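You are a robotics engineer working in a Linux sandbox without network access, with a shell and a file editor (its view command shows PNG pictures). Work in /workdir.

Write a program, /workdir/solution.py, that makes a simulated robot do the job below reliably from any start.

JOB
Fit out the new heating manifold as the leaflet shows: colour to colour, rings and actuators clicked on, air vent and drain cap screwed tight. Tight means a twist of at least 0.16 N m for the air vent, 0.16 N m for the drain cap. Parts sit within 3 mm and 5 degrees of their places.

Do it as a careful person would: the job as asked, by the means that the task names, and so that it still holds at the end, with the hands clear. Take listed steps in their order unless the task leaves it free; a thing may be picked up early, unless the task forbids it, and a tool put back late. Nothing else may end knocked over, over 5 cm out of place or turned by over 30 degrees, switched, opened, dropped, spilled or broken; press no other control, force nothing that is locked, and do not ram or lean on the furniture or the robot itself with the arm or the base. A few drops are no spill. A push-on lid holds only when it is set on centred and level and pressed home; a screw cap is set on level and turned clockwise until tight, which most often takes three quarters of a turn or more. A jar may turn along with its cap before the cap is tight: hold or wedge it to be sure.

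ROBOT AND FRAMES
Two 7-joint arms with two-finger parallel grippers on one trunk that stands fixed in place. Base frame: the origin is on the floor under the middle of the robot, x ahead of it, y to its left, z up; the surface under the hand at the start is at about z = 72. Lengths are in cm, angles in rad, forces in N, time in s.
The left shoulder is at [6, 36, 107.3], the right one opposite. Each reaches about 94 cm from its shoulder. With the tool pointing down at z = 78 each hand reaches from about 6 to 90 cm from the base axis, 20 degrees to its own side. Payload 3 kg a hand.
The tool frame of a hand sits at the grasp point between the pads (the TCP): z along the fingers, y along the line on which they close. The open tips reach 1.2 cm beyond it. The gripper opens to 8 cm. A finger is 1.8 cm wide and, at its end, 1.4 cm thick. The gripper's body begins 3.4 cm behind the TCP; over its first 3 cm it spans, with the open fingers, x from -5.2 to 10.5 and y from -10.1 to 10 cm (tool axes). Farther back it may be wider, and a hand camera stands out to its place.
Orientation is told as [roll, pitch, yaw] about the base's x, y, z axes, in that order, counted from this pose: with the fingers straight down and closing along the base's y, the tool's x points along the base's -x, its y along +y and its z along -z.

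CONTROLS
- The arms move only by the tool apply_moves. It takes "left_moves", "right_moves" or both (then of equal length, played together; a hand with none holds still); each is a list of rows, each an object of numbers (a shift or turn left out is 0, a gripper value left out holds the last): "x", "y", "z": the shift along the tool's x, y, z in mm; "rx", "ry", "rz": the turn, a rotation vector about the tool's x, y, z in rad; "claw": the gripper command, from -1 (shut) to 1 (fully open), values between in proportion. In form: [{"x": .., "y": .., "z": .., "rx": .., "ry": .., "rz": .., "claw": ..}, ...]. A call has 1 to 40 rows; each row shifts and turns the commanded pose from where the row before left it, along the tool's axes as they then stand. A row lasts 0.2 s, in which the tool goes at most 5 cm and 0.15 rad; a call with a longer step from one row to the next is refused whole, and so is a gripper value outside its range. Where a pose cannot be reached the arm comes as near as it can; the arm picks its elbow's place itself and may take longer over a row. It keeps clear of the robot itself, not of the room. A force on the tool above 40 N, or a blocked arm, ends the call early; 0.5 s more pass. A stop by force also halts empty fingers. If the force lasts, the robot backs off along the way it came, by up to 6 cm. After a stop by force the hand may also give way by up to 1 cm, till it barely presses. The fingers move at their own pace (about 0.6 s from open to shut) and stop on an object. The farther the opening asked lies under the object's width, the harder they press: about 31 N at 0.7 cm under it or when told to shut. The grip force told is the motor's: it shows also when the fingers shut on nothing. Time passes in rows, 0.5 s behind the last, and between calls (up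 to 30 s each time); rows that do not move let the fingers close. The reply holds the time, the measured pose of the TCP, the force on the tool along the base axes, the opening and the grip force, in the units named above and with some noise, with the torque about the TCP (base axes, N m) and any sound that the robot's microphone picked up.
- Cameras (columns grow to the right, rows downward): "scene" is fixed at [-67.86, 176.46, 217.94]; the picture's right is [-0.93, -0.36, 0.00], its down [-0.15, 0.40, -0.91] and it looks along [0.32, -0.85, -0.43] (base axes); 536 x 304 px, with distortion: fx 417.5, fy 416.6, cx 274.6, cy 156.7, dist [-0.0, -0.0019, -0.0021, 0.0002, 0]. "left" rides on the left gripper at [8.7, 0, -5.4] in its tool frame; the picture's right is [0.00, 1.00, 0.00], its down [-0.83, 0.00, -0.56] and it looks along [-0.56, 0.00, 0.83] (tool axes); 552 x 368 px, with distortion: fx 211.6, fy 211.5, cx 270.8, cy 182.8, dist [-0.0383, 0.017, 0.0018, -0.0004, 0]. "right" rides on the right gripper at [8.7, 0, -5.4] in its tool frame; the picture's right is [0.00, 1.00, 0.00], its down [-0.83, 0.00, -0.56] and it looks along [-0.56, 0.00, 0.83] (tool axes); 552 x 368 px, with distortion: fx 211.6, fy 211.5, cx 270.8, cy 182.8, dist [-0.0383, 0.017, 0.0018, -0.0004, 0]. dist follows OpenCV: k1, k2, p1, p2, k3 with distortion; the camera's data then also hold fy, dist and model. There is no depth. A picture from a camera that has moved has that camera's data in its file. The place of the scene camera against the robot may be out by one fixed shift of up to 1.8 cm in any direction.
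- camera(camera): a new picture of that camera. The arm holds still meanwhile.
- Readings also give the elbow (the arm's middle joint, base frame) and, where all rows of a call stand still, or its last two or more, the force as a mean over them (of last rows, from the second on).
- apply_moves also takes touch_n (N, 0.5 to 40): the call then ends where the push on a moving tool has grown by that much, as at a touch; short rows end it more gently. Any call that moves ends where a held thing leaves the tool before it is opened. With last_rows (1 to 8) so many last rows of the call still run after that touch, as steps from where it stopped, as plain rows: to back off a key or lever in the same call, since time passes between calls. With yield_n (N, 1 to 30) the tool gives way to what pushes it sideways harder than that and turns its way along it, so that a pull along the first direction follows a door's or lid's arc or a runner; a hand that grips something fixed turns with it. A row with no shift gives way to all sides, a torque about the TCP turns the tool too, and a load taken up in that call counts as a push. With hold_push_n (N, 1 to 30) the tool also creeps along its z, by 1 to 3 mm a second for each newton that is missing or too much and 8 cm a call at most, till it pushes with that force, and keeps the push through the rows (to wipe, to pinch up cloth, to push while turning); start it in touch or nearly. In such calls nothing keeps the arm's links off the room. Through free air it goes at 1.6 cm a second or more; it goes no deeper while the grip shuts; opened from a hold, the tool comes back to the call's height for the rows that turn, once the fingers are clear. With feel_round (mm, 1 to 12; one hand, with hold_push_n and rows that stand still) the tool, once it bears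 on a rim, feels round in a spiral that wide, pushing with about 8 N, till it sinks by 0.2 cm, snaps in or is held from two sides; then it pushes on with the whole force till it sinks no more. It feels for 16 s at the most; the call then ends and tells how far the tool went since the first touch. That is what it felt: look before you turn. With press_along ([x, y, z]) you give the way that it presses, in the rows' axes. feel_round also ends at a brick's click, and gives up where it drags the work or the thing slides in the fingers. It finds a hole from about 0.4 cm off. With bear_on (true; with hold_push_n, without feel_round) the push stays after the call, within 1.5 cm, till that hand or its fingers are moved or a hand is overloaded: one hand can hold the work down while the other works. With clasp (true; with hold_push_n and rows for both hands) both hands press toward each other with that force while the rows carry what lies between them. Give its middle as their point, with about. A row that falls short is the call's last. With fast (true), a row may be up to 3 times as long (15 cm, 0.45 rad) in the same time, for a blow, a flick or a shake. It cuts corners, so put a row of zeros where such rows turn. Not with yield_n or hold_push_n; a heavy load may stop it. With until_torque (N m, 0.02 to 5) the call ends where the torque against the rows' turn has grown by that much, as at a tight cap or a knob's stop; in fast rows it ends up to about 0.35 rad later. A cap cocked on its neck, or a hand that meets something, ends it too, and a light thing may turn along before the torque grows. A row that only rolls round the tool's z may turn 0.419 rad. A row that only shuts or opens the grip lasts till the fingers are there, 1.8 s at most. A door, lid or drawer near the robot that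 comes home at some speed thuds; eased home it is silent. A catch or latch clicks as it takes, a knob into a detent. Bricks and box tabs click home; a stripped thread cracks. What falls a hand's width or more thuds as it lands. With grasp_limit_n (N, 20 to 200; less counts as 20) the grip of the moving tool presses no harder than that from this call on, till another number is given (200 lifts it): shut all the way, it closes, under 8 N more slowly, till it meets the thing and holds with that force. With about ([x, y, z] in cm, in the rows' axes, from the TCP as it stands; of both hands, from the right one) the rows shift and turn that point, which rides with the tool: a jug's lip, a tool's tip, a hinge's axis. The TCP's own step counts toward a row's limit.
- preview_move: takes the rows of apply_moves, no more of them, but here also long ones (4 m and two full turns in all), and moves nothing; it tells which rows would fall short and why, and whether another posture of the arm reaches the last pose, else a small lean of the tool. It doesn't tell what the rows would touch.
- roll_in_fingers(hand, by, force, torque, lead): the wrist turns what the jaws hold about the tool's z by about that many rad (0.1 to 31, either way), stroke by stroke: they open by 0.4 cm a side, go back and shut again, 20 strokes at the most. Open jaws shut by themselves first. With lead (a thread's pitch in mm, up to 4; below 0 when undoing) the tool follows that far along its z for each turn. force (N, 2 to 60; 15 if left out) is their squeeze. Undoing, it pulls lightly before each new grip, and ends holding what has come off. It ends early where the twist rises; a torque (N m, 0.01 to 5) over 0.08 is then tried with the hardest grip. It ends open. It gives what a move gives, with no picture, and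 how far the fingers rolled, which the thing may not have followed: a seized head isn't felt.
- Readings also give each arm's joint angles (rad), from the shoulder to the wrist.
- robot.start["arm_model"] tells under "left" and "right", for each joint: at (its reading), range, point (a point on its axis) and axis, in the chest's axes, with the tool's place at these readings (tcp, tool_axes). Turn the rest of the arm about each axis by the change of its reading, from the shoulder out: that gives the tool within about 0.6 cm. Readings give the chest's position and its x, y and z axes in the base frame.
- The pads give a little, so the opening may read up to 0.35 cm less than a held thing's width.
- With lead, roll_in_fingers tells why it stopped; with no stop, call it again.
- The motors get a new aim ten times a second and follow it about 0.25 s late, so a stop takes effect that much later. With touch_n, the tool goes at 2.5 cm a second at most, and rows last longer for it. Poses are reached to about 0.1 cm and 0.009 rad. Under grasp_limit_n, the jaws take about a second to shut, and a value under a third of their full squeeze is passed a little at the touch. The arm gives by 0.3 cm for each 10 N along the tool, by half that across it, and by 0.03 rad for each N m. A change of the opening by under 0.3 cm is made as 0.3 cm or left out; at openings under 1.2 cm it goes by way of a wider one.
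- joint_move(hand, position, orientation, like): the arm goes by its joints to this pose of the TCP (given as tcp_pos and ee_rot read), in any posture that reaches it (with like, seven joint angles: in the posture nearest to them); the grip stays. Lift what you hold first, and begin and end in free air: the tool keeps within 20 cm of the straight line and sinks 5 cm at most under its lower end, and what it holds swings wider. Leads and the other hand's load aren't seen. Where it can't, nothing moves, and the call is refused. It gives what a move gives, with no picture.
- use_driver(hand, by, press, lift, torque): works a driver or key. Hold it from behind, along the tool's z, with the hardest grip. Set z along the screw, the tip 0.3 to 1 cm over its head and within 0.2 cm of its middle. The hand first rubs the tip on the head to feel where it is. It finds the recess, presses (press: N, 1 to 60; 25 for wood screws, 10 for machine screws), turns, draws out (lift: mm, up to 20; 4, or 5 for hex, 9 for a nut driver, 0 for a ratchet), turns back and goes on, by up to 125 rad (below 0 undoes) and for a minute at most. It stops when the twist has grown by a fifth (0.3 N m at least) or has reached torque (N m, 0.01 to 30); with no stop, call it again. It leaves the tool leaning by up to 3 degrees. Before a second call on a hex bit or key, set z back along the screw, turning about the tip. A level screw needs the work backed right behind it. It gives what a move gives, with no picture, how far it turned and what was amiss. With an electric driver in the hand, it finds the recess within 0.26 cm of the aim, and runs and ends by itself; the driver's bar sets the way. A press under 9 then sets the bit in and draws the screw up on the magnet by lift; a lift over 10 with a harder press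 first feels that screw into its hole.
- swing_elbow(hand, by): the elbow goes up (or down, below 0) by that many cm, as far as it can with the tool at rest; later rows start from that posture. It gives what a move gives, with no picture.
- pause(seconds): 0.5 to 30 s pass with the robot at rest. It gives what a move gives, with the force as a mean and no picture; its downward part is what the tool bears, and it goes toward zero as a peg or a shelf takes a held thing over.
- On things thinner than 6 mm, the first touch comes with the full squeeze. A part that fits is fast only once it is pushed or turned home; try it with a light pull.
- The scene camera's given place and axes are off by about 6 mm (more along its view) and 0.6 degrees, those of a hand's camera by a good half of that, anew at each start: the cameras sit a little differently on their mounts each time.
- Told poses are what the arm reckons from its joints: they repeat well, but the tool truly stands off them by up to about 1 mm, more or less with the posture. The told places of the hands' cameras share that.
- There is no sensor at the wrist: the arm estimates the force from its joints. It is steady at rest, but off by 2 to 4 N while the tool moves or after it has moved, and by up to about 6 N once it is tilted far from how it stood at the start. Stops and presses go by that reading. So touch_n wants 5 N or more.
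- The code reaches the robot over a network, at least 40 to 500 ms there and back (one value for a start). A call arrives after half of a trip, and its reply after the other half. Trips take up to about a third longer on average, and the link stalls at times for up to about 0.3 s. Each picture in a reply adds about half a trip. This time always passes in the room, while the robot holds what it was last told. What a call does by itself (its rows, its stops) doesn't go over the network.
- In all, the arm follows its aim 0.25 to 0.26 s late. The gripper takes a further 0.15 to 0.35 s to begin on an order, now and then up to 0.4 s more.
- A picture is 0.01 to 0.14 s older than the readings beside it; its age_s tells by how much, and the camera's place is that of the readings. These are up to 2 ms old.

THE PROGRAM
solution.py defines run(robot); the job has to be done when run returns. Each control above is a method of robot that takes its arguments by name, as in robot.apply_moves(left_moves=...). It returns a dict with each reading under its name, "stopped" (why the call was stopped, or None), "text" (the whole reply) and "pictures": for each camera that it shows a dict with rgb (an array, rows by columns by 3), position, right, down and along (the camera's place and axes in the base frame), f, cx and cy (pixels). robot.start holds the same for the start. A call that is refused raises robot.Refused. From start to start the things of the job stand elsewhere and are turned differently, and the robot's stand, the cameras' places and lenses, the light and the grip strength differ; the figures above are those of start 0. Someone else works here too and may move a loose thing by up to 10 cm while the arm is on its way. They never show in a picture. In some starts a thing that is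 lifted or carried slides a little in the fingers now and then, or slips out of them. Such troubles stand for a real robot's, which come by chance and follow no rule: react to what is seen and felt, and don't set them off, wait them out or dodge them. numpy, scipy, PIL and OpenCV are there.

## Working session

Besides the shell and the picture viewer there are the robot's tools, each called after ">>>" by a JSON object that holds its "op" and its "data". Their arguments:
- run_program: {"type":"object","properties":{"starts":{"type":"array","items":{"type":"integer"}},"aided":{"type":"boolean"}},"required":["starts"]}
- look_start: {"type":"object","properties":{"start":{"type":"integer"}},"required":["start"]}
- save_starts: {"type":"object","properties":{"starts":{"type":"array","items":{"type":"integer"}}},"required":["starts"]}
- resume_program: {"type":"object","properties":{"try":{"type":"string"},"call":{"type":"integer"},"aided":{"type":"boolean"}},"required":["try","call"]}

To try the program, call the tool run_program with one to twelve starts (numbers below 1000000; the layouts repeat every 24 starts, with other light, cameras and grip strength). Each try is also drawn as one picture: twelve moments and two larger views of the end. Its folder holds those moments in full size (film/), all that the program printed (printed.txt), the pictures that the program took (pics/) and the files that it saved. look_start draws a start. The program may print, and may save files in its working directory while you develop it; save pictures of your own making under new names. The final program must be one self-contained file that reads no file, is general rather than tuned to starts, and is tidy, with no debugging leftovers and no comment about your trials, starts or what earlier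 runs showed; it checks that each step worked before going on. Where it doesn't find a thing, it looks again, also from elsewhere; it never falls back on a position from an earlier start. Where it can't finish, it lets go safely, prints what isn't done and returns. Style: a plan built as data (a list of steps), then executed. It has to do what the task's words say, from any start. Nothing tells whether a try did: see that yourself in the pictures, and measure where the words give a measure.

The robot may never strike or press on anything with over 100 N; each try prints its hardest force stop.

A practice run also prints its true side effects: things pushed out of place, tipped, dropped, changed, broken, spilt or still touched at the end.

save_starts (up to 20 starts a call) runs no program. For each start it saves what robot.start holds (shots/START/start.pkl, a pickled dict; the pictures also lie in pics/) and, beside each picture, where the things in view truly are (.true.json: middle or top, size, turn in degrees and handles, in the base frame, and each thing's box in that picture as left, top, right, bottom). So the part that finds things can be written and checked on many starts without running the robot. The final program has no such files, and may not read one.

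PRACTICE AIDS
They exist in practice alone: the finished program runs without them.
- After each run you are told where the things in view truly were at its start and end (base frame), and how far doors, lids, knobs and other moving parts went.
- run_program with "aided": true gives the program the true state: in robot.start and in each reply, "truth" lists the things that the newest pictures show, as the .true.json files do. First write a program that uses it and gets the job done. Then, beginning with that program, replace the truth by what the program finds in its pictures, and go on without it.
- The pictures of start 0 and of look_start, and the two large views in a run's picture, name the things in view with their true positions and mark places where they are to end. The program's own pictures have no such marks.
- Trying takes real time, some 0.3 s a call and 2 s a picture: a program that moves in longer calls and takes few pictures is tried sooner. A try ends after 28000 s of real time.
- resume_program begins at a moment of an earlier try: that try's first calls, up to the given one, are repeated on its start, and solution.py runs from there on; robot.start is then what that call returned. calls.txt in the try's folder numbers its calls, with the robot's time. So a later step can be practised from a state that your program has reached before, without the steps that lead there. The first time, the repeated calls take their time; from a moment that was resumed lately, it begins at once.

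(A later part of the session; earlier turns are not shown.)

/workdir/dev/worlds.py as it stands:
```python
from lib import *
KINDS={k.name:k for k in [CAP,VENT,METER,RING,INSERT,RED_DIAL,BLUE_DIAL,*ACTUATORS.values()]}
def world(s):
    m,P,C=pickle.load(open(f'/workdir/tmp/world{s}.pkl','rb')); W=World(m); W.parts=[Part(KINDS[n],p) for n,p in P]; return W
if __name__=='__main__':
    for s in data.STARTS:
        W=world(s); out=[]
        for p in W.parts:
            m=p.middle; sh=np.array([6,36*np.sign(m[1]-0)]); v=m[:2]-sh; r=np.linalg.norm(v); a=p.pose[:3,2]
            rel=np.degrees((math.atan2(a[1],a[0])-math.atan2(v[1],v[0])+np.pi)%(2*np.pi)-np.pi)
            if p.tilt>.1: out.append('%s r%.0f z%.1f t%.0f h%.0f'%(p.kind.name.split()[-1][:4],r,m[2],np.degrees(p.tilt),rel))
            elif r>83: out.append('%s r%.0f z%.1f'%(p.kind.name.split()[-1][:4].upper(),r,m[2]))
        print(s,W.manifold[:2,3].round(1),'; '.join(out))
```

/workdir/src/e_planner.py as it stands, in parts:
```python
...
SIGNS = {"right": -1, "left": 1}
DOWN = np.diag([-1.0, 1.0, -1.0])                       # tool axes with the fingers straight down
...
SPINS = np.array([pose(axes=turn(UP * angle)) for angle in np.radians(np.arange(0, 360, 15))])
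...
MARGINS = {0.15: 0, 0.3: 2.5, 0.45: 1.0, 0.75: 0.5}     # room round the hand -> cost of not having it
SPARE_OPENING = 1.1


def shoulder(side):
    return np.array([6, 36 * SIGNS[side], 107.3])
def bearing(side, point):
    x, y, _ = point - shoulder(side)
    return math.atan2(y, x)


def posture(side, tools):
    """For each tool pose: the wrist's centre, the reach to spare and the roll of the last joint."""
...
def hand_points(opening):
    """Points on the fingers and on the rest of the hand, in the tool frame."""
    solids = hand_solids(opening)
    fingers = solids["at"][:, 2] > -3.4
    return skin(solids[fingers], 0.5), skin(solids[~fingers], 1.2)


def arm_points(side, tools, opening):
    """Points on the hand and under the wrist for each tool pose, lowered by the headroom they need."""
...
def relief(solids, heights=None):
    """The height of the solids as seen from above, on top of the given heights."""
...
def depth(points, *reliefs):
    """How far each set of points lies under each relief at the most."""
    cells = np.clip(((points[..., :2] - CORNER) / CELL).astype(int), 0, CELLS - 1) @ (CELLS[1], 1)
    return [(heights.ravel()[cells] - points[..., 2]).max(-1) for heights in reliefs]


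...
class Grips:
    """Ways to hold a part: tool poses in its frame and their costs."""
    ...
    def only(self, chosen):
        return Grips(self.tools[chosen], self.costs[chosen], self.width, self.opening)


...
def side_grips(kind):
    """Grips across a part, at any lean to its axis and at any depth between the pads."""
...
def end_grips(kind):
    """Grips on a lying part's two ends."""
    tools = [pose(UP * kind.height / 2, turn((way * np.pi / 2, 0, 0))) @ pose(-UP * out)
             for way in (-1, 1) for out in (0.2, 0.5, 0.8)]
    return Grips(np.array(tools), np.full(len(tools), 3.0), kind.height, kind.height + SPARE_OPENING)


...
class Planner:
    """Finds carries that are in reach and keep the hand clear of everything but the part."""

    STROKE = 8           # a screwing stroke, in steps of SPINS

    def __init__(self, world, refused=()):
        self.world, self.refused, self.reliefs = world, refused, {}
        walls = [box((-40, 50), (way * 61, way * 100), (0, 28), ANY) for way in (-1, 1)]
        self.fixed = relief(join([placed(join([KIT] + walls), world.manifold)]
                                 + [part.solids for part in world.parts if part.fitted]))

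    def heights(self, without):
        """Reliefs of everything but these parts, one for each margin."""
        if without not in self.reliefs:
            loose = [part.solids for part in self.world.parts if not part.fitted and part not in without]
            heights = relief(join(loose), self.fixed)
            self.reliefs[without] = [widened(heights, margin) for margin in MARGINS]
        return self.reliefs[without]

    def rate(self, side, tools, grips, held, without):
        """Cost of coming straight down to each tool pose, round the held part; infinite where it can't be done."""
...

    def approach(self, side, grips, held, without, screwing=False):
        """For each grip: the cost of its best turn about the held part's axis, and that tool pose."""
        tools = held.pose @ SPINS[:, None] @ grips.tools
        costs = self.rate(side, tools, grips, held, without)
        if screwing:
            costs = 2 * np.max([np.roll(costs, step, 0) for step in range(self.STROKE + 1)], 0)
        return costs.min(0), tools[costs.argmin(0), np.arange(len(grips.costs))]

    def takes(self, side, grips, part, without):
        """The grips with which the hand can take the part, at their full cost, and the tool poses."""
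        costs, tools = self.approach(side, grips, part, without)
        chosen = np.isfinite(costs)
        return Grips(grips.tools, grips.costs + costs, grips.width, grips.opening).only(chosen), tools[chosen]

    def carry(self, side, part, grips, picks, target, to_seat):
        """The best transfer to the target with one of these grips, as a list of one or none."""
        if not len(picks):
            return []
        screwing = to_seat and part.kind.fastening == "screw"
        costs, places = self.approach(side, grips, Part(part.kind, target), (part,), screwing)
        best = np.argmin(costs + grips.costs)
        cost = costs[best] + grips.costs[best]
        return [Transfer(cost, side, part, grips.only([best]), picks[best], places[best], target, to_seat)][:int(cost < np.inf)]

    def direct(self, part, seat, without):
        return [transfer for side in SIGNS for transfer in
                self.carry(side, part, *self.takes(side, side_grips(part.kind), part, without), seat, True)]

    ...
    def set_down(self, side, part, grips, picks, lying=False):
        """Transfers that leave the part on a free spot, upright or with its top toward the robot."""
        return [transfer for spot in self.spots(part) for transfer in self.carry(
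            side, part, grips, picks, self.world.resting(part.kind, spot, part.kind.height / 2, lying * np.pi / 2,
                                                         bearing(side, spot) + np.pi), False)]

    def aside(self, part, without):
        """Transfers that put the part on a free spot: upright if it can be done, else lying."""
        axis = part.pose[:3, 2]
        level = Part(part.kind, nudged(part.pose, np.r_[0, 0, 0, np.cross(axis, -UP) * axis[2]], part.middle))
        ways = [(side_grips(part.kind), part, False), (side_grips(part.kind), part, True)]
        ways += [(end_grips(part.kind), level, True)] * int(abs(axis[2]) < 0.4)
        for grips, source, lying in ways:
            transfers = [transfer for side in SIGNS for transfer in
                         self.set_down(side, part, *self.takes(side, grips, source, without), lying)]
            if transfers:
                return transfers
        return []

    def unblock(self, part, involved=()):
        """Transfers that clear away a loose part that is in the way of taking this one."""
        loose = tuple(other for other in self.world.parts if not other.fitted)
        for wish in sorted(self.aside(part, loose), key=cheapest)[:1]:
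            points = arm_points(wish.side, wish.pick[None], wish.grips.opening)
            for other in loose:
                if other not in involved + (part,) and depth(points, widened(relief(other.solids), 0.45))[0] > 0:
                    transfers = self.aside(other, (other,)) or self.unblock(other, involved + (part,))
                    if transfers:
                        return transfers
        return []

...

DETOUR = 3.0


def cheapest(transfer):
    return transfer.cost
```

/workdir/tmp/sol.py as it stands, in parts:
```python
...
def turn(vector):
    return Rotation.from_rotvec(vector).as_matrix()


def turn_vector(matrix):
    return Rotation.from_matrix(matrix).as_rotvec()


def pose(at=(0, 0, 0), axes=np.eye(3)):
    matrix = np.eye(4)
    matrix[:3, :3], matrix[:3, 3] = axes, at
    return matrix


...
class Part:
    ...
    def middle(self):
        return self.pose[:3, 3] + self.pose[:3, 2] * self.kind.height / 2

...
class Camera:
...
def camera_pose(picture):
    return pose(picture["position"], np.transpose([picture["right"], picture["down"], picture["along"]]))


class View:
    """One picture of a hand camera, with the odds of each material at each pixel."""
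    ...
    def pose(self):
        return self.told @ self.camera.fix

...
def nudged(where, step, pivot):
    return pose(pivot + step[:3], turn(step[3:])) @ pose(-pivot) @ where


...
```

```bash
cd /workdir/dev; export OMP_NUM_THREADS=1
cat > t6.py <<'E'
from worlds import *
for s in map(int,sys.argv[1:]):
  W=world(s); print('layout',s)
  for p in W.parts:
    if p.middle[0]>89.3 and p.middle[1]>0:
      print(p.kind.name,p.middle.round(1),np.degrees(p.tilt).round(),p.pose[:3,2].round(2))
      P=Planner(W); loose=tuple(W.parts)
      axis=p.pose[:3,2]; level = Part(p.kind, nudged(p.pose, np.r_[0, 0, 0, np.cross(axis, -UP) * axis[2]], p.middle))
      for g,q in [(side_grips(p.kind),p)]+[(end_grips(p.kind),level)]*int(p.tilt>1):
        for wo in (loose,(p,)):
            G,picks=P.takes('left',g,q,wo); print('  takes',len(picks),G.costs.min() if len(picks) else None,end='')
        print()
        tools=(q.pose@SPINS[:,None]@g.tools).reshape(-1,4,4)
        _,sp,roll=posture('left',tools); ok=(sp>-.4)&(tools[:,2,2]<-.5)&(abs(tools[:,2,1])<.2)&(abs(roll+.78)<2.55); tools=tools[ok]
        if not len(tools): continue
        pts=arm_points('left',tools,g.opening); H=P.heights(loose)[0]; nf=len(hand_points(round(g.opening,1))[0]); nb=len(hand_points(round(g.opening,1))[1])
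        d=np.array([depth(pts[:,:nf],H)[0],depth(pts[:,nf:nf+nb],H)[0],depth(pts[:,nf+nb:],H)[0],depth(pts,relief(q.solids))[0]]).T
        for i in np.argsort(d.max(1))[:4]: print('   ',d[i].round(2),'lean %.0f'%np.degrees(np.arccos(-tools[i,2,2])),'roll %.1f'%posture('left',tools[i])[2],'sp %.1f'%posture('left',tools[i])[1],tools[i,:3,3].round(1))
E
python3 t6.py 11 16 4
```

```text
layout 11
valve insert [92.2 28.5 73.1] 80.0 [0.43 0.89 0.17]
  takes 0 None  takes 0 None
  takes 0 None  takes 0 None
    [-0.14  0.42 -5.5  -3.52] lean 30 roll -0.5 sp 0.4 [91.9 28.7 73.8]
    [ 0.12  0.68 -5.43 -2.9 ] lean 30 roll -0.5 sp 0.2 [92.  28.6 73.5]
    [ 0.38  0.94 -5.16 -2.55] lean 30 roll -0.5 sp 0.0 [92.1 28.6 73.2]
    [-0.01  3.35  0.64 -5.77] lean 45 roll -0.8 sp 1.9 [91.7 28.8 73.6]
valve insert [91.5 25.5 73.5] 0.0 [0. 0. 1.]
  takes 24 1.477802152771817  takes 5 4.037183733778902
    [ -1.66  -3.89 -10.    -3.66] lean 23 roll -3.2 sp 0.3 [91.2 25.6 75.2]
    [ -1.66  -2.49 -10.    -3.66] lean 23 roll -0.1 sp 0.3 [91.2 25.6 75.2]
    [-1.66 -2.49 -6.73 -3.66] lean 23 roll 0.3 sp 0.1 [91.2 25.5 75.2]
    [-1.66 -3.16 -6.73 -3.66] lean 23 roll -2.9 sp 0.1 [91.2 25.5 75.2]
layout 16
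valve insert [92.7 24.3 73.1] 80.0 [ 0.3  -0.94  0.17]
  takes 0 None  takes 0 None
  takes 0 None  takes 0 None
    [-0.01  0.69  1.54 -8.92] lean 45 roll -2.3 sp 0.8 [92.1 24.1 73.6]
    [ 0.2   1.11  1.76 -8.86] lean 45 roll -2.3 sp 0.6 [92.3 24.2 73.4]
    [ 0.41  1.75  1.98 -8.82] lean 45 roll -2.3 sp 0.3 [92.5 24.3 73.2]
    [-0.01  3.35  1.54 -5.73] lean 45 roll 0.9 sp 0.8 [92.1 24.1 73.6]
layout 4
valve insert [90.7 26.4 73.1] 80.0 [0.98 0.02 0.17]
  takes 9 1.8011369782702604  takes 6 1.9252299364974608
    [-0.37 -0.74 -8.04 -2.87] lean 25 roll 0.2 sp 0.4 [91.3 26.4 74. ]
    [-0.37 -2.64 -8.04 -2.87] lean 25 roll -3.0 sp 0.4 [91.3 26.4 74. ]
    [-0.31 -2.58 -7.98 -2.91] lean 25 roll -3.0 sp 0.6 [91.  26.4 73.9]
    [-0.31 -0.68 -7.98 -2.91] lean 25 roll 0.2 sp 0.6 [91.  26.4 73.9]
  takes 0 None  takes 0 None
```

```bash
cd /workdir; ls runs | tr '\n' ' '; ls runs/012_start25; ls dev; grep -n "spin\|until_torque" -r runs/01[0-2]*/solution.py dev/*.py 2>/dev/null | grep -v "def spin" | head -20; cut -c1-230 runs/012_start25/printed.txt | grep -n -i "turn\|cap\|stroke" | head -50
```

```text
002_start1 003_start1 004_start1 005_start1 006_start5 007_start1 008_start2 009_start2 010_start2 011_start0 011_start11 011_start13 011_start15 011_start16 011_start17 011_start25 011_start3 011_start34 011_start4 011_start7 011_start9 012_start25 013_start12 013_start14 013_start18 013_start19 013_start2 013_start5 013_start6 013_start8 act-3.pkl
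act7.pkl
actdone-3.pkl
actdone7.pkl
calls.txt
cap0.pkl
cap1.pkl
film
film.png
ins-3.pkl
ins7.pkl
pics
printed.txt
solution.py
base.py
boot.py
col.py
col2.py
data.py
geo.py
handov.py
lab.py
lib.py
mfit.py
mfit2.py
mont.py
t1.py
t2.py
t2all.sh
t3.py
t4.py
t5.py
t6.py
t7.py
worlds.py
runs/010_start2/solution.py:91:            b.do(h,spin(b.pose(h)[1],-0.33,3),'turn')
runs/012_start25/solution.py:102:        b.do(h,spin(Rn,-2.4,18)+[{},{},{}],'turn%d'%k,hold_push_n=3,press_along=down(Rn))
4:cap [74.8, -13.97, 81.05] [2.2, 1.5, 1.4] 2.69  
5:cap [74.78, -13.98, 80.98] [-0.1, 1.3, 1.1] 2.69  
6:cap [74.78, -13.98, 80.98] [-0.2, 1.2, 1.0] 2.69  
7:cap [74.79, -14.0, 80.85] [-0.2, 0.8, 1.5] 2.69  
8:cap [74.8, -14.0, 80.76] [-0.3, 1.3, 2.0] 2.69  
9:cap [74.79, -13.98, 80.65] [-1.0, 1.2, 0.9] 2.69  
10:cap [74.8, -14.0, 80.56] [-2.1, 1.7, -0.4] 2.69  
11:cap [74.78, -14.01, 80.44] [0.3, 1.3, 0.6] 2.69  
12:cap [74.8, -14.0, 80.36] [0.0, 2.0, 1.2] 2.69  
13:cap [74.77, -13.98, 80.18] [-0.2, 3.4, -0.8] 2.65  
14:cap [74.78, -13.99, 80.17] [-1.3, 3.3, 2.1] 2.65  
15:cap [74.78, -13.99, 80.17] [-2.2, 2.9, 3.9] 2.65  
16:cap [74.78, -13.99, 80.17] [-3.1, 2.6, 5.8] 2.65  
17:cap [74.78, -13.99, 80.17] [-4.0, 2.3, 7.6] 2.65  
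18:turn0 43.6 [74.8, -14.05, 80.12] [-0.005, 0.002, -1.204] F [-0.8, 1.5, 3.2] T [-0.16, 0.07, 0.21] w 2.65  
22:turn1 57.0 [74.82, -14.06, 80.02] [0.01, 0.0, -1.204] F [-1.1, 0.5, 1.4] T [-0.14, 0.03, -0.06] w 2.69  
26:turn2 72.0 [74.8, -14.0, 79.97] [-0.003, -0.002, -1.201] F [-1.3, 0.5, 3.1] T [-0.15, -0.22, -0.06] w 2.73  
30:turn3 87.1 [74.82, -14.06, 79.88] [-0.002, -0.002, -1.203] F [0.0, 2.0, 2.8] T [-0.21, 0.07, -0.24] w 2.73  
34:turn4 102.3 [74.82, -14.05, 79.83] [-0.007, 0.005, -1.199] F [-2.2, -0.4, 3.7] T [-0.27, -0.07, -0.13] w 2.73  
38:turn5 117.5 [74.79, -13.99, 79.74] [0.004, -0.005, -1.203] F [-1.3, 4.4, 3.0] T [-0.19, -0.19, 0.01] w 2.65  
42:turn6 132.3 [74.82, -14.03, 79.67] [0.0, 0.003, -1.201] F [-0.4, -1.2, 2.8] T [0.0, -0.15, -0.23] w 2.69  
46:turn7 147.3 [74.83, -14.05, 79.64] [-0.004, -0.007, -1.199] F [-1.8, -1.1, 2.4] T [-0.21, -0.15, 0.0] w 2.69  
50:turn8 162.5 [74.84, -14.09, 79.31] [0.004, -0.011, -1.195] F [0.5, 1.4, 3.0] T [-0.2, 0.03, -0.04] w 2.69  
```

```bash
cd /workdir; sed -n '/^def run/,$p' runs/012_start25/solution.py | cut -c1-200; sed -n '/^def run/,$p' runs/007_start1/solution.py | cut -c1-200 | tail -30; cut -c1-200 runs/007_start1/printed.txt | tail -32
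```

```text
def run(robot):
    b = Bot(robot)
    b.go('left',[45,45,105],rpy())
    h='right'; R=rpy(0,0,1.2)
    pick(b,h,[67.46,-23.28,74.5],rpy(0,0,0.3),4.2,grasp_limit_n=25)
    b.go(h,[74.8,-14,84],R); b.fine(h,[74.8,-14,81.2],R); b.snap(h,'cap0')
    trace(b,h,16,tag='cap',fmax=6)
    for k in range(9):
        p,Rn=b.pose(h)
        b.do(h,spin(Rn,-2.4,18)+[{},{},{}],'turn%d'%k,hold_push_n=3,press_along=down(Rn))
        z=b.pose(h)[0][2]
        b.grip(h,3.8); b.go(h,[74.8,-14,z],R); b.fine(h,[74.8,-14,z],R); b.grip(h,0)
    b.grip(h,4.2); b.go(h,[74.8,-14,86],R); b.snap(h,'cap1')
    b.go('right',[45,-45,105],rpy(),grasp_limit_n=200)
    h='left'
    for src,y in (([71.3,26.8,75.7],7.0),([66.6,23.8,75.7],-3.0)):
        R=rpy(0,0,0)
        pick(b,h,src,R,4); b.say(h,'held')
        b.go(h,[74.8,y,86],R); b.fine(h,[74.8,y,82.1],R)
        b.go(h,[74.8,y,81.2],R,step=.2)
        trace(b,h,26,tag='ins')
        b.grip(h,4); b.go(h,[74.8,y,88],R); b.snap(h,'ins%d'%y)
    b.go('left',[45,45,105],rpy())
    h='right'
    for src,y in (([78.2,-36.6,77.6],7.0),([85,-36.6,77.6],-3.0)):
        R=rpy(0,0,1.57) if y>0 else rpy(0,-0.2,0)@Rot.from_rotvec([0,0,-1.57]).as_matrix()
        pick(b,h,src,R,5.5); b.say(h,'held')
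        b.go(h,[74.8,y,90],R); b.fine(h,[74.8,y,85.2],R); b.snap(h,'act%d'%y)
        b.go(h,[74.8,y,83.9],R,step=.2)
        trace(b,h,26,tag='act')
        b.grip(h,5.5); b.go(h,[74.8,y,90],R); b.snap(h,'actdone%d'%y)
    b.do(h,[{}]*8,'push',hold_push_n=20,press_along=down(R))
    b.grip(h,4)
    b.go(h,[74.8,2.5,90],R)
    b.snap(h,'ins1')
    pick(b,h,[61.9,18.8,75.7],R,5.5)  # foot 2.8
    b.go(h,[74.8,13.5,90],R)
    b.fine(h,[74.8,13.5,83],R)
    b.snap(h,'th0')
    b.go(h,[74.8,13.5,79],R,step=0.2,touch_n=6,quiet=False)
    b.do(h,[{}]*8,'push',hold_push_n=8,press_along=down(R),feel_round=4)
    b.do(h,[{}]*8,'push',hold_push_n=20,press_along=down(R))
    b.grip(h,5.5)
    b.go(h,[74.8,13.5,90],R)
    b.snap(h,'th1')
    b.go('left',[45,45,105],rpy(0,0,0))
    h='right'
    R=rpy(0,0,1.57)
    pick(b,h,[78.2,-36.6,77.6],R,5.2)  # foot 4.7
    b.go(h,[70,-15,94],R)
    b.go(h,[74.8,2.5,94],R)
    b.fine(h,[74.8,2.5,86.5],R)
    b.snap(h,'act0')
    b.go(h,[74.8,2.5,82],R,step=0.2,touch_n=6,quiet=False)
    b.do(h,[{}]*8,'push',hold_push_n=8,press_along=down(R),feel_round=4)
    b.do(h,[{}]*8,'push',hold_push_n=15,press_along=down(R))
    b.do(h,[{}]*8,'push',hold_push_n=28,press_along=down(R))
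    b.grip(h,5.2)
    b.go(h,[74.8,2.5,92],R)
    b.go(h,[70,0,92],rpy(0,0,0))
    b.snap(h,'act1')
push 189.2 [82.65, 1.94, 80.49] [-0.005, -0.298, -0.403] F [-9.2, 4.2, 14.1] T [0.14, 0.06, 0.07] w 2.79 42.1 | stopped: None {'heard': 'snap'}
push 191.4 [82.68, 1.93, 80.48] [-0.007, -0.302, -0.403] F [-17.2, 8.2, 27.4] T [0.14, 0.22, 0.07] w 2.79 42.4 | stopped: None {}
grip left 4.5 4.49 0.2 193.5
go [82.8  2.5 90. ] 194.8 [82.9, 2.55, 88.18] [-0.003, -0.286, -0.396] F [2.3, 0.5, -1.3] T [-0.01, 0.35, 0.12] w 4.49 0.0 | stopped: None {}
fine 2 [-0.04  0.01 -0.07] [ 0.005  0.004 -0.007]
grip left 0 1.96 41.9 202.8
gripped 202.8 [71.26, 26.81, 75.84] [0.005, 0.003, -0.005] F [1.4, 0.4, -0.3] T [0.07, 0.15, 0.14] w 1.96 41.9 | stopped: None {}
fine 2 [-0.03 -0.03  0.11] [ 0.002 -0.007 -0.002]
go [74.8  2.5 79. ] 213.0 [74.8, 2.46, 81.85] [-0.007, -0.005, -0.002] F [0.8, 0.7, 0.4] T [0.14, 0.06, 0.2] w 1.96 41.8 | stopped: stopped in row 9 (left hand): the force on the tool changed by as mu
push 218.4 [74.72, 1.97, 81.1] [-0.009, -0.005, 0.0] F [0.8, -0.3, 0.3] T [0.01, 0.05, 0.35] w 1.96 42.2 | stopped: stopped in row 8 (left hand): it sank and bears again, or is held from two sides; th
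push 220.6 [74.76, 1.93, 80.61] [-0.011, -0.007, -0.002] F [-6.3, 1.8, 19.0] T [0.09, 0.19, 0.22] w 1.96 42.2 | stopped: None {}
grip left 4 4.05 0.0 222.7
go [74.8  2.5 90. ] 223.9 [74.75, 2.56, 88.89] [0.0, 0.002, -0.002] F [2.3, -1.3, -0.8] T [0.18, 0.19, 0.2] w 4.05 0.0 | stopped: None {}
fine 2 [0.03 0.04 0.04] [-0.002 -0.005 -0.002]
grip left 0 3.48 42.8 233.7
gripped 233.7 [61.91, 18.84, 75.73] [-0.002, -0.003, -0.002] F [0.8, -0.1, 0.5] T [0.24, 0.11, 0.1] w 3.48 42.8 | stopped: None {}
fine 2 [-0.06  0.03 -0.03] [ 0.003 -0.002  0.005]
go [74.8 13.5 79. ] 243.3 [74.81, 13.56, 81.73] [0.004, 0.002, 0.0] F [0.1, 0.3, 0.1] T [0.09, 0.17, 0.12] w 3.48 42.5 | stopped: stopped in row 9 (left hand): the force on the tool changed by as much
push 250.3 [74.85, 12.96, 80.2] [-0.014, -0.005, 0.0] F [0.6, -2.0, 2.6] T [0.36, 0.3, 0.26] w 3.48 41.6 | stopped: stopped in row 8 (left hand): it sank and bears again, or is held from two sides; th
push 252.6 [74.88, 12.93, 80.19] [-0.007, -0.01, 0.002] F [-8.0, 1.0, 19.8] T [0.48, 0.43, 0.28] w 3.48 41.9 | stopped: None {}
grip left 5.5 5.48 0.1 254.7
go [74.8 13.5 90. ] 256.0 [74.82, 13.54, 88.98] [-0.005, 0.002, 0.002] F [1.5, -1.1, -0.3] T [0.24, 0.28, 0.04] w 5.48 0.1 | stopped: None {}
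fine 2 [ 0.01 -0.05  0.04] [ 0.004  0.002 -0.005]
grip right 0 3.7 42.4 269.0
gripped 269.0 [78.21, -36.64, 77.62] [0.0, -0.004, 1.567] F [-0.2, 0.0, 0.0] T [-0.14, -0.15, 0.06] w 3.7 42.4 | stopped: None {}
fine 0 [-0.02 -0.03 -0.01] [0.002 0.003 0.001]
go [74.8  2.5 82. ] 280.8 [74.78, 2.41, 83.57] [-0.002, 0.003, 1.57] F [-1.2, -1.5, 1.7] T [-0.02, -0.17, 0.18] w 3.7 41.8 | stopped: stopped in row 18 (right hand): the force on the tool changed by a
push 285.0 [74.71, 2.25, 82.89] [-0.012, 0.006, 1.569] F [0.1, -1.5, 1.7] T [0.05, -0.18, -0.01] w 3.7 42.3 | stopped: stopped in row 8 (right hand): it sank and bears again, or is held from two sides
push 287.2 [74.74, 2.28, 82.88] [-0.012, 0.007, 1.569] F [-5.8, -4.6, 14.5] T [-0.1, 0.04, -0.06] w 3.7 42.0 | stopped: None {}
push 289.5 [74.77, 2.35, 82.83] [-0.01, 0.002, 1.568] F [-10.5, -5.7, 27.1] T [-0.08, 0.26, -0.03] w 3.7 42.1 | stopped: None {}
grip right 5.2 5.19 0.1 291.6
go [74.8  2.5 92. ] 292.9 [74.75, 2.39, 90.2] [-0.005, 0.0, 1.569] F [0.6, -0.9, -0.8] T [0.12, -0.08, 0.15] w 5.19 0.1 | stopped: None {}
```

```bash
cd /workdir; grep -l until_torque runs/*/solution.py; for r in 008_start2 009_start2; do sed -n '/^def run/,$p' runs/$r/solution.py | cut -c1-170 | tail -16; grep -i "^turn\|^roll\|^strok" runs/$r/printed.txt | cut -c1-190 | tail -14; done
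```

```text
runs/007_start1/solution.py
runs/008_start2/solution.py
    b.snap(h,'cap1')
    for k in range(8):
        for j in range(3):
            b.do(h,spin(b.pose(h)[1],-0.43,3),'turn',until_torque=0.3)
            if b.last['stopped']: break
        st=b.last['stopped']
        b.do(h,[{}]*3,'rest')
        if st: break
        z=b.pose(h)[0][2]
        b.grip(h,4)
        b.fine(h,S+[0,0,z],R)
        b.grip(h,0)
    b.snap(h,'cap2')
    b.grip(h,4)
    b.go(h,S+[0,0,88],R)
    b.snap(h,'cap3')
turn 106.5 [74.81, -8.99, 80.07] [-0.005, -0.002, -0.256] F [0.4, 0.5, -0.6] T [-0.04, 0.01, -0.15] w 0.0  
turn 107.7 [74.82, -9.0, 80.11] [-0.002, -0.002, -0.688] F [-0.5, -0.1, 0.5] T [-0.01, 0.03, -0.07] w 0.0  
turn 115.7 [74.81, -8.95, 80.07] [0.002, 0.002, 0.167] F [-0.6, 0.2, 0.2] T [-0.06, 0.06, 0.0] w 0.0  
turn 116.8 [74.8, -9.0, 80.04] [0.007, 0.003, -0.265] F [0.6, 0.1, -0.1] T [-0.04, 0.02, -0.09] w 0.0  
turn 118.0 [74.78, -9.03, 80.01] [0.007, 0.005, -0.693] F [-1.2, 0.0, -0.2] T [-0.01, -0.21, -0.15] w 0.0  
turn 126.8 [74.78, -9.01, 80.04] [0.0, 0.002, 0.171] F [-0.4, 0.0, 0.3] T [-0.02, -0.15, -0.13] w 0.0  {'stops so far': '1, the hardest at 40 N'}
turn 128.1 [74.78, -8.99, 80.04] [0.002, 0.002, -0.262] F [-0.6, 1.3, 0.8] T [-0.26, -0.02, -0.22] w 0.0  {'stops so far': '1, the hardest at 40 N'}
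turn 129.7 [74.79, -8.93, 80.05] [0.003, 0.002, -0.69] F [-0.6, 0.6, 0.6] T [-0.09, -0.19, -0.03] w 0.0  {'stops so far': '1, the hardest at 40 N'}
turn 138.5 [74.81, -8.99, 80.03] [0.0, 0.0, 0.171] F [-1.3, 1.2, 1.2] T [-0.25, -0.18, -0.14] w 0.0  {'stops so far': '1, the hardest at 40 N'}
turn 139.7 [74.85, -9.08, 80.04] [0.002, 0.0, -0.258] F [-2.0, 0.3, -0.6] T [-0.02, -0.42, -0.18] w 0.0  {'stops so far': '1, the hardest at 40 N'}
turn 140.8 [74.85, -8.94, 80.08] [0.004, 0.002, -0.693] F [0.1, 0.9, 0.2] T [-0.15, 0.04, -0.04] w 0.0  {'stops so far': '1, the hardest at 40 N'}
turn 149.8 [74.73, -8.94, 80.06] [0.005, -0.003, 0.174] F [-0.5, -0.1, -0.4] T [0.03, 0.02, -0.08] w 0.0  {'stops so far': '1, the hardest at 40 N'}
turn 150.9 [74.79, -9.0, 80.06] [0.002, -0.004, -0.26] F [-0.6, 0.9, 0.9] T [-0.09, -0.08, -0.03] w 0.0  {'stops so far': '1, the hardest at 40 N'}
turn 152.1 [74.75, -8.95, 80.06] [0.004, -0.002, -0.686] F [-0.7, 0.2, 0.4] T [0.01, -0.1, -0.04] w 0.0  {'stops so far': '1, the hardest at 40 N'}
def run(robot):
    b = Bot(robot); h='right'
    S=np.array([82.8,-9.0,0]); R=rpy(0,-0.25,1.0)
    for k in range(4):
        for j in range(9 if k==0 else 12):
            b.do(h,spin(b.pose(h)[1],-0.1,1)+[{}]*2,'turn')
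            if b.last['stopped']: break
        z=b.pose(h)[0][2]
        b.grip(h,4.5)
        b.fine(h,S+[0,0,z],R)
        b.grip(h,0)
turn 100.4 [82.81, -9.03, 82.52] [-0.002, -0.257, -0.1] F [-1.9, 0.4, 0.4] T [0.01, -0.12, -0.06] w 2.99  
turn 101.6 [82.81, -9.03, 82.52] [-0.002, -0.256, -0.195] F [-0.7, -0.3, -0.4] T [-0.04, 0.1, -0.18] w 2.99  
turn 110.2 [82.81, -9.01, 82.46] [0.002, -0.255, 0.904] F [-1.1, 0.5, 0.1] T [0.13, -0.13, -0.12] w 2.95  
turn 111.4 [82.81, -9.01, 82.46] [0.002, -0.255, 0.799] F [-0.7, 0.0, -0.3] T [-0.02, -0.23, -0.2] w 2.95  
turn 112.5 [82.81, -9.01, 82.46] [0.002, -0.255, 0.705] F [0.7, -0.8, -0.5] T [-0.12, -0.06, -0.08] w 2.95  
turn 113.7 [82.81, -9.02, 82.45] [0.002, -0.255, 0.6] F [-0.3, 0.4, 0.2] T [-0.04, -0.15, -0.19] w 2.95  
turn 115.6 [82.81, -9.02, 82.45] [0.002, -0.255, 0.504] F [-0.9, 0.4, 0.9] T [-0.04, -0.22, -0.27] w 2.95  
turn 116.8 [82.82, -9.02, 82.45] [0.002, -0.255, 0.4] F [-1.6, 0.2, 0.6] T [-0.08, -0.22, -0.09] w 2.95  
turn 117.9 [82.82, -9.02, 82.45] [0.002, -0.255, 0.305] F [-1.5, -2.2, -0.6] T [0.04, -0.12, -0.21] w 2.95  
turn 119.1 [82.82, -9.02, 82.44] [0.002, -0.255, 0.201] F [-0.6, -2.2, 0.1] T [-0.14, -0.11, -0.2] w 2.95  
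turn 120.3 [82.82, -9.02, 82.44] [0.002, -0.254, 0.105] F [-1.9, -3.2, 0.8] T [0.0, -0.16, -0.18] w 2.95  
turn 121.4 [82.82, -9.02, 82.44] [0.002, -0.255, 0.003] F [-1.6, -3.4, 0.8] T [0.0, -0.19, -0.01] w 2.95  
turn 122.6 [82.82, -9.01, 82.4] [0.002, -0.255, -0.098] F [-0.5, -2.3, 0.4] T [-0.19, 0.02, -0.04] w 2.94  
turn 123.8 [82.82, -9.01, 82.4] [0.002, -0.255, -0.197] F [-2.9, -2.2, 0.0] T [-0.03, -0.19, -0.24] w 2.94  
```

```bash
cd /workdir; for r in 010_start2 008_start2; do sed -n '/^def run/,$p' runs/$r/solution.py | cut -c1-170 | head -22;  done; grep "^turn" runs/010_start2/printed.txt | cut -c1-150 | awk '{print $2,$5,$8,$14,$15,$16,$17,$18,$19}' | tail -42 | paste - - ; grep "^turn\|^rest" runs/008_start2/printed.txt | head -30 | cut -c1-170
```

```text
def run(robot):
    b = Bot(robot); h='right'
    S=np.array([82.8,-9.0,0]); R=rpy(0,-0.25,1.0)
    for k in range(12):
        for j in range(4):
            b.do(h,spin(b.pose(h)[1],-0.33,3),'turn')
            if b.last['stopped']: break
        z=b.pose(h)[0][2]
        if k%3==2: b.snap(h,'v%d'%k)
        b.r.apply_moves(right_moves=[dict(claw=0.1)])
        b.go(h,S+[0,0,z],R)
        b.grip(h,0)
def run(robot):
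    b = Bot(robot); h='right'
    b.go('left',[45,45,105],rpy(0,0,0))
    b.go('left',[45,45,105],rpy(0,0,1.5)); b.snap('left','away')
    b.go(h,[72,-27,88],rpy(0,0,-0.6)); r=b.snap(h,'pre')
    for t in r['truth']:
        if t['name'] in ('air vent','drain cap','blue actuator') or t['size'][0]>6 or t['size'][1]>6: print(t)
    R=rpy(0,-0.25,0.35)
    pick(b,h,[78.2,-24.8,77.0],R,4.5)   # foot 4.1 under tcp
    S=np.array([82.8,-9.0,0])
    R=rpy(0,-0.25,1.0)
    b.go(h,S+[0,0,88],R)
    b.fine(h,S+[0,0,83.8],R)
    b.snap(h,'vent0')
    b.go(h,S+[0,0,81],R,step=0.2,touch_n=6,quiet=False)
    b.do(h,[{}]*6,'push',hold_push_n=6,press_along=down(R))
    b.snap(h,'vent1')
    for k in range(8):
        for j in range(3):
            b.do(h,spin(b.pose(h)[1],-0.43,3),'turn',hold_push_n=4,press_along=down(R),until_torque=0.3)
            if b.last['stopped']: break
        st=b.last['stopped']
144.0 82.34] 0.005] [0.03, -0.07, -0.12] w 2.96 	145.2 82.33] -0.321] [-0.25, -0.07, -0.18] w 2.96 
151.9 82.34] 0.67] [0.15, -0.27, -0.18] w 3.0 	153.0 82.33] 0.339] [-0.19, -0.1, -0.08] w 3.0 
154.9 82.32] 0.008] [0.1, -0.07, -0.1] w 3.0 	156.1 82.31] -0.321] [-0.15, -0.2, -0.14] w 3.0 
162.8 82.4] 0.67] [0.12, -0.17, -0.13] w 2.96 	164.0 82.39] 0.335] [0.04, -0.3, -0.2] w 2.96 
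165.2 82.38] 0.01] [-0.11, -0.08, -0.27] w 2.96 	166.3 82.37] -0.323] [-0.03, -0.14, -0.25] w 2.96 
172.9 82.37] 0.672] [-0.19, 0.04, -0.1] w 3.02 	174.0 82.36] 0.344] [0.05, -0.1, -0.21] w 3.02 
175.2 82.35] 0.008] [0.09, -0.01, -0.16] w 3.02 	176.3 82.35] -0.319] [-0.16, -0.24, -0.06] w 3.02 
182.9 82.41] 0.672] [0.03, -0.18, -0.16] w 2.95 	184.1 82.4] 0.338] [0.04, -0.16, -0.16] w 2.95 
185.2 82.39] 0.007] [0.05, -0.06, -0.08] w 2.95 	186.4 82.38] -0.318] [0.17, -0.08, -0.2] w 2.95 
193.2 82.33] 0.667] [-0.16, -0.08, -0.11] w 3.03 	195.1 82.32] 0.339] [0.1, -0.22, -0.14] w 3.03 
196.3 82.31] 0.007] [0.02, 0.0, -0.22] w 3.03 	197.4 82.3] -0.325] [-0.04, -0.13, -0.1] w 3.03 
204.8 82.33] 0.675] [-0.01, -0.15, -0.19] w 2.95 	206.0 82.32] 0.342] [-0.06, -0.07, -0.25] w 2.95 
207.9 82.31] 0.011] [0.08, -0.28, -0.28] w 2.95 	209.1 82.3] -0.316] [-0.12, -0.22, -0.14] w 2.95 
216.5 82.38] 0.67] [0.05, -0.09, -0.1] w 3.02 	217.7 82.37] 0.34] [0.22, -0.16, 0.23] w 3.02 
218.9 82.37] 0.017] [-0.02, -0.16, 0.29] w 2.99 	220.1 82.42] -0.305] [-0.03, -0.2, 0.41] w 3.0 
226.8 82.43] 0.672] [0.11, -0.21, 0.45] w 3.02 	227.9 82.45] 0.349] [0.0, -0.16, 0.66] w 2.96 
229.1 82.44] 0.007] [0.13, -0.15, 0.43] w 2.99 	230.2 82.44] -0.323] [0.01, -0.19, 0.5] w 3.02 
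237.2 82.38] 0.672] [0.19, -0.24, 0.4] w 3.02 	238.4 82.41] 0.349] [0.09, -0.24, 0.53] w 2.96 
239.5 82.42] 0.005] [-0.12, -0.02, 0.29] w 2.99 	240.7 82.42] -0.312] [-0.03, -0.28, 0.57] w 3.0 
247.4 82.39] 0.665] [-0.04, -0.17, 0.36] w 3.02 	248.6 82.43] 0.34] [0.07, -0.14, 0.64] w 2.96 
249.8 82.44] 0.0] [-0.25, -0.1, 0.2] w 2.99 	250.9 82.46] -0.326] [-0.12, -0.12, 0.42] w 3.02 
turn 24.4 [82.77, -8.98, 82.57] [0.004, -0.253, 0.567] F [-0.8, -0.9, 4.3] T [0.25, 0.0, -0.09] w 2.94  
turn 25.6 [82.77, -8.98, 82.56] [0.003, -0.253, 0.143] F [-0.9, 1.1, 1.5] T [-0.11, -0.04, -0.3] w 2.94  
turn 27.1 [82.77, -8.99, 82.55] [0.004, -0.253, -0.284] F [-0.4, 1.1, 2.7] T [-0.07, -0.11, -0.32] w 2.94  
rest 28.3 [82.78, -8.99, 82.55] [0.004, -0.251, -0.284] F [-0.7, 1.0, 2.0] T [-0.09, -0.11, -0.34] w 2.94  
turn 34.9 [82.8, -8.98, 82.56] [-0.002, -0.248, 0.571] F [-9.3, -1.8, 6.0] T [0.15, -0.22, -0.11] w 3.02  
turn 36.2 [82.8, -8.99, 82.55] [-0.002, -0.25, 0.141] F [-3.1, 1.7, 3.6] T [-0.26, -0.04, -0.08] w 3.02  
turn 37.4 [82.8, -9.0, 82.54] [-0.002, -0.25, -0.295] F [-1.6, -0.6, 3.3] T [-0.09, 0.02, -0.1] w 3.02  
rest 38.5 [82.8, -9.0, 82.54] [-0.002, -0.25, -0.295] F [-0.7, -0.7, 3.8] T [-0.09, 0.01, -0.13] w 3.02  
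turn 45.6 [82.75, -9.02, 82.57] [0.005, -0.255, 0.635] F [-1.0, 1.5, 1.2] T [0.07, -0.13, -0.08] w 2.95 row 3: the torque grew by the amount asked 
rest 46.8 [82.75, -9.01, 82.57] [0.005, -0.255, 0.635] F [-1.7, 0.4, 1.2] T [0.07, -0.1, -0.08] w 2.95  
turn 71.0 [74.83, -8.99, 80.05] [0.002, -0.004, 0.173] F [-2.8, -0.5, 5.5] T [-0.15, -0.15, -0.21] w 0.0  
turn 72.2 [74.82, -9.04, 80.04] [0.002, -0.005, -0.263] F [0.3, -0.1, 3.4] T [-0.22, -0.08, -0.26] w 0.0  
turn 73.3 [74.81, -9.03, 80.04] [0.002, -0.005, -0.693] F [-2.5, -1.2, 4.3] T [-0.17, -0.05, -0.1] w 0.0  
rest 74.5 [74.82, -9.01, 80.04] [0.0, -0.005, -0.693] F [-2.3, -1.0, 3.8] T [-0.17, -0.04, -0.11] w 0.0  
turn 82.9 [74.81, -9.06, 80.06] [0.004, 0.002, 0.16] F [-0.4, 2.2, -0.2] T [-0.3, 0.01, -0.16] w 0.0  
turn 84.1 [74.85, -8.98, 80.09] [0.005, 0.002, -0.267] F [-0.1, 0.6, -0.1] T [-0.18, -0.06, -0.19] w 0.0  
turn 85.2 [74.87, -9.03, 80.11] [0.003, 0.0, -0.695] F [-0.7, 0.8, 1.1] T [-0.02, 0.01, -0.19] w 0.0  
rest 86.4 [74.87, -9.03, 80.05] [0.003, 0.002, -0.695] F [-0.9, 0.5, 1.4] T [-0.01, -0.07, -0.21] w 0.0  
turn 94.2 [74.79, -8.96, 80.03] [0.001, 0.0, 0.166] F [0.1, 1.0, 0.9] T [-0.08, -0.06, -0.13] w 0.0  
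turn 95.4 [74.79, -9.04, 80.03] [0.002, 0.0, -0.266] F [-1.4, 2.2, 0.7] T [-0.18, -0.17, -0.16] w 0.0  
turn 96.5 [74.81, -8.98, 80.04] [0.004, 0.0, -0.696] F [0.0, 0.5, -0.6] T [-0.07, -0.15, -0.17] w 0.0  
rest 97.7 [74.8, -8.97, 80.05] [0.003, 0.0, -0.691] F [-0.1, 0.6, -0.5] T [-0.08, -0.15, -0.16] w 0.0  
turn 105.4 [74.78, -9.0, 80.06] [-0.001, -0.001, 0.174] F [-0.5, 0.4, -0.4] T [0.01, -0.11, -0.16] w 0.0  
turn 106.5 [74.81, -8.99, 80.07] [-0.005, -0.002, -0.256] F [0.4, 0.5, -0.6] T [-0.04, 0.01, -0.15] w 0.0  
turn 107.7 [74.82, -9.0, 80.11] [-0.002, -0.002, -0.688] F [-0.5, -0.1, 0.5] T [-0.01, 0.03, -0.07] w 0.0  
rest 108.9 [74.83, -9.05, 80.08] [-0.002, -0.002, -0.684] F [-0.5, -0.1, 0.4] T [-0.01, 0.04, -0.08] w 0.0  
turn 115.7 [74.81, -8.95, 80.07] [0.002, 0.002, 0.167] F [-0.6, 0.2, 0.2] T [-0.06, 0.06, 0.0] w 0.0  
turn 116.8 [74.8, -9.0, 80.04] [0.007, 0.003, -0.265] F [0.6, 0.1, -0.1] T [-0.04, 0.02, -0.09] w 0.0  
turn 118.0 [74.78, -9.03, 80.01] [0.007, 0.005, -0.693] F [-1.2, 0.0, -0.2] T [-0.01, -0.21, -0.15] w 0.0  
rest 119.2 [74.79, -9.03, 80.02] [0.007, 0.003, -0.689] F [-1.2, -0.2, 0.0] T [0.0, -0.24, -0.15] w 0.0  
```

```bash
cd /workdir; python3 - <<'E'
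p='src/e_planner.py'; s=open(p).read()
s=s.replace('''    tools = [pose(UP * kind.height / 2, turn((way * np.pi / 2, 0, 0))) @ pose(-UP * out)
             for way in (-1, 1) for out in (0.2, 0.5, 0.8)]''','''    tools = [pose(UP * kind.height / 2, turn(UP * lean) @ turn((way * np.pi / 2, 0, 0))) @ pose(-UP * out)
             for way in (-1, 1) for lean in np.radians((0, 7.5)) for out in (0.2, 0.5, 0.8)]''')
old=s[s.index("    def approach(self"):s.index("    def carry(self")]
new='''    def approach(self, side, grips, frame, held, without, screwing=False):
        """For each grip: the cost of its best turn about the frame's axis, and that tool pose."""
        tools = frame @ SPINS[:, None] @ grips.tools
        costs = self.rate(side, tools, grips, held, without)
        if screwing:
            costs = 2 * np.max([np.roll(costs, step, 0) for step in range(STROKE + 1)], 0)
        return costs.min(0), tools[costs.argmin(0), np.arange(len(grips.costs))]

    def takes(self, side, grips, frame, part, without):
        """The grips with which the hand can take the part, at their full cost, and the tool poses."""
        costs, tools = self.approach(side, grips, frame, part, without)
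        chosen = np.isfinite(costs)
        return Grips(grips.tools, grips.costs + costs, grips.width, grips.opening).only(chosen), tools[chosen]

'''
s=s.replace(old,new)
s=s.replace("self.approach(side, grips, Part(part.kind, target), (part,), screwing)","self.approach(side, grips, target, Part(part.kind, target), (part,), screwing)")
s=s.replace("self.takes(side, side_grips(part.kind), part, without), seat, True)]","self.takes(side, side_grips(part.kind), part.pose, part, without), seat, True)]")
s=s.replace("self.carry(side, part, *self.takes(side, side_grips(part.kind), part.pose, part, without), seat, True)]","self.carry(side, part, *self.takes(side, side_grips(part.kind), part.pose, part, without), seat, True)]")
old=s[s.index("    def aside(self"):s.index("    def unblock(self")]
new='''    def aside(self, part, without):
        """Transfers that put the part on a free spot: upright if it can be done, else lying.

        A lying part may be gripped askew, as the closing pads swing it into line."""
        axis = part.pose[:3, 2]
        ways = [(side_grips(part.kind), part.pose, False), (side_grips(part.kind), part.pose, True)]
        if abs(axis[2]) < 0.4:
            level = nudged(part.pose, np.r_[0, 0, 0, np.cross(axis, -UP) * axis[2]], part.middle)
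            ways += [(grips, nudged(frame, np.r_[0, 0, 0, UP * skew], part.middle), True)
                     for skew in (0, 0.25, -0.25, 0.5, -0.5)
                     for grips, frame in ((end_grips(part.kind), level), (side_grips(part.kind), part.pose))]
        for grips, frame, lying in ways:
            transfers = [transfer for side in SIGNS for transfer in
                         self.set_down(side, part, *self.takes(side, grips, frame, part, without), lying)]
            if transfers:
                return transfers
        return []

'''
s=s.replace(old,new)
s=s.replace('''    STROKE = 8           # a screwing stroke, in steps of SPINS

''','')
s=s.replace('''SPARE_OPENING = 1.1
''','''SPARE_OPENING = 1.1
STROKE = 8                                              # a screwing stroke, in steps of SPINS
DETOUR = 3.0                                            # cost of setting a part down on the way
''')
s=s.replace('''DETOUR = 3.0


def cheapest''','''def cheapest''')
open(p,'w').write(s)
E
cat > src/f_arm.py <<'E'


# ---------------------------------------------------------------- moving

def raised(where, by):
    return pose(UP * by) @ where


def between(side, start, goal, count):
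    """Tool poses from start to goal, turning the way round that the last joint allows."""
    ends = []
    for tool in (start, goal):
        axes = tool[:3, :3] @ DOWN
        yaw = math.atan2(axes[1, 0] - axes[0, 1], axes[0, 0] + axes[1, 1])
        yaw += 2 * np.pi * round((bearing(side, tool[:3, 3]) + posture(side, tool)[2] - yaw) / (2 * np.pi))
        ends.append(np.r_[tool[:3, 3], turn_vector(axes @ turn(-UP * yaw)), yaw])
    count = count or 1 + int(max(np.linalg.norm(ends[1][:3] - ends[0][:3]) / 3.5,
                                 np.linalg.norm(ends[1][3:] - ends[0][3:]) / 0.13))
    return np.array([pose(at[:3], turn(at[3:6]) @ turn(UP * at[6]) @ DOWN) for at in np.linspace(*ends, count + 1)])


def rows_along(tools):
    rows = []
    for before, after in zip(tools, tools[1:]):
        step = np.linalg.inv(before) @ after
        rows.append(dict(zip(("x", "y", "z", "rx", "ry", "rz"),
                             np.r_[10 * step[:3, 3], turn_vector(step[:3, :3])].tolist())))
    return rows


def claw(opening):
    return {"claw": float(np.clip(opening / 4 - 1, -1, 1))}


class Arm:
    """One arm with its gripper and camera, and its latest readings."""

    def __init__(self, robot, side):
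        self.robot, self.side = robot, side
        self.read(robot.start)
        self.camera = Camera(np.linalg.inv(self.tool) @ camera_pose(robot.start["pictures"][side]))

    def read(self, reply):
        axes = Rotation.from_euler("xyz", reply[self.side + "_ee_rot"]).as_matrix() @ DOWN
        self.tool, self.opening = pose(reply[self.side + "_tcp_pos"], axes), reply[self.side + "_gripper_width"]
        self.force, self.torque = (np.array(reply[self.side + name]) for name in ("_ft_force", "_torque"))
        self.stopped, self.heard = reply["stopped"] or "", reply.get("heard") or ""

    def play(self, rows, **options):
        """Run the rows; False if they were stopped."""
        for start in range(0, len(rows), 40):
            self.read(self.robot.apply_moves(**{self.side + "_moves": rows[start:start + 40]}, **options))
            if self.stopped:
                return False
        return True

    def path(self, *goals):
        tools = [self.tool]
        for goal in goals:
            tools += [*between(self.side, tools[-1], goal, None)[1:], goal]
        return tools[:-1]

    def move(self, *goals, first_rows=()):
        return self.play([*first_rows, *rows_along(self.path(*goals))])

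    def trim(self, goal, tolerance=0.06):
        """Take out what the arm has fallen short of a goal in free air; False if it stays well off."""
        for _ in range(3):
            if np.linalg.norm(goal[:3, 3] - self.tool[:3, 3]) < tolerance or not self.move(goal):
                break
        return not self.stopped and np.linalg.norm(goal[:3, 3] - self.tool[:3, 3]) < tolerance + 0.2

    def shift(self, by):
        return self.play(rows_along([self.tool, pose(by) @ self.tool]))

    def lower(self, goal, step=0.3, touch=7):
        """Go straight to the goal, but stop at a touch; False if something was met."""
        count = 1 + int(np.linalg.norm(goal[:3, 3] - self.tool[:3, 3]) / step)
        return self.play(rows_along(between(self.side, self.tool, goal, count)), touch_n=touch)

    def open(self, opening):
        return self.play([claw(opening)])

    def reaches(self, *goals):
        tools = [self.tool]
        for goal in goals:
            tools += list(between(self.side, tools[-1], goal, 4)[1:])
        return "fall short" not in self.robot.preview_move(**{self.side + "_moves": rows_along(tools)})["text"]

    def picture(self):
        return self.robot.camera(camera=self.side)["pictures"][self.side]

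    def look(self):
        return View(self.picture(), self.camera, self.opening)
E
cd dev; export OMP_NUM_THREADS=1; python3 t5.py 11 > ../tmp/o1 2>&1 & python3 t5.py 16 > ../tmp/o2 2>&1; wait; cat ../tmp/o1 ../tmp/o2; grep -h -i "preview" -A3 ../runs/*/printed.txt | head -8 | cut -c1-400; grep -h "preview_move" ../runs/*/solution.py | head -3
```

```text
11 transfers 29 38s
     air vent r to [65.  7.] t90 c7.5 pick l0 sp1.8 place l0 sp8.7 roll -1.6 w5.1 z2.5
     valve insert l to [65. -7.] t90 c15.6 pick l30 sp0.8 place l0 sp8.5 roll -1.6 w3.1 z1.6
     green actuator r to [65. 14.] t90 c4.8 pick l8 sp3.7 place l8 sp8.9 roll -0.0 w3.7 z4.2
     blue actuator r to [65. 14.] t90 c4.9 pick l0 sp13.4 place l0 sp6.5 roll -0.0 w3.7 z4.1
16 transfers 28 36s
     air vent r to [ 66. -36.] t90 c7.4 pick l0 sp6.3 place l0 sp22.0 roll 1.6 w5.1 z2.5
     valve insert l to [65. -7.] t90 c15.9 pick l38 sp0.8 place l8 sp8.2 roll 1.5 w3.1 z1.6
     red actuator r to [65.  7.] t90 c4.8 pick l0 sp6.4 place l0 sp10.3 roll 0.0 w3.7 z4.1
     yellow actuator r to [65.  7.] t90 c4.9 pick l8 sp18.3 place l8 sp7.7 roll 0.0 w3.7 z4.0
    print(robot.preview_move(right_moves=[dict(x=-300.0,z=200.0)]))
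    print(robot.preview_move(right_moves=[dict(x=-100.0,z=100.0)]))
    print(robot.preview_move(right_moves=[dict(rz=-3.0),dict(rz=-1.0),dict(rz=-1.0)]))
```

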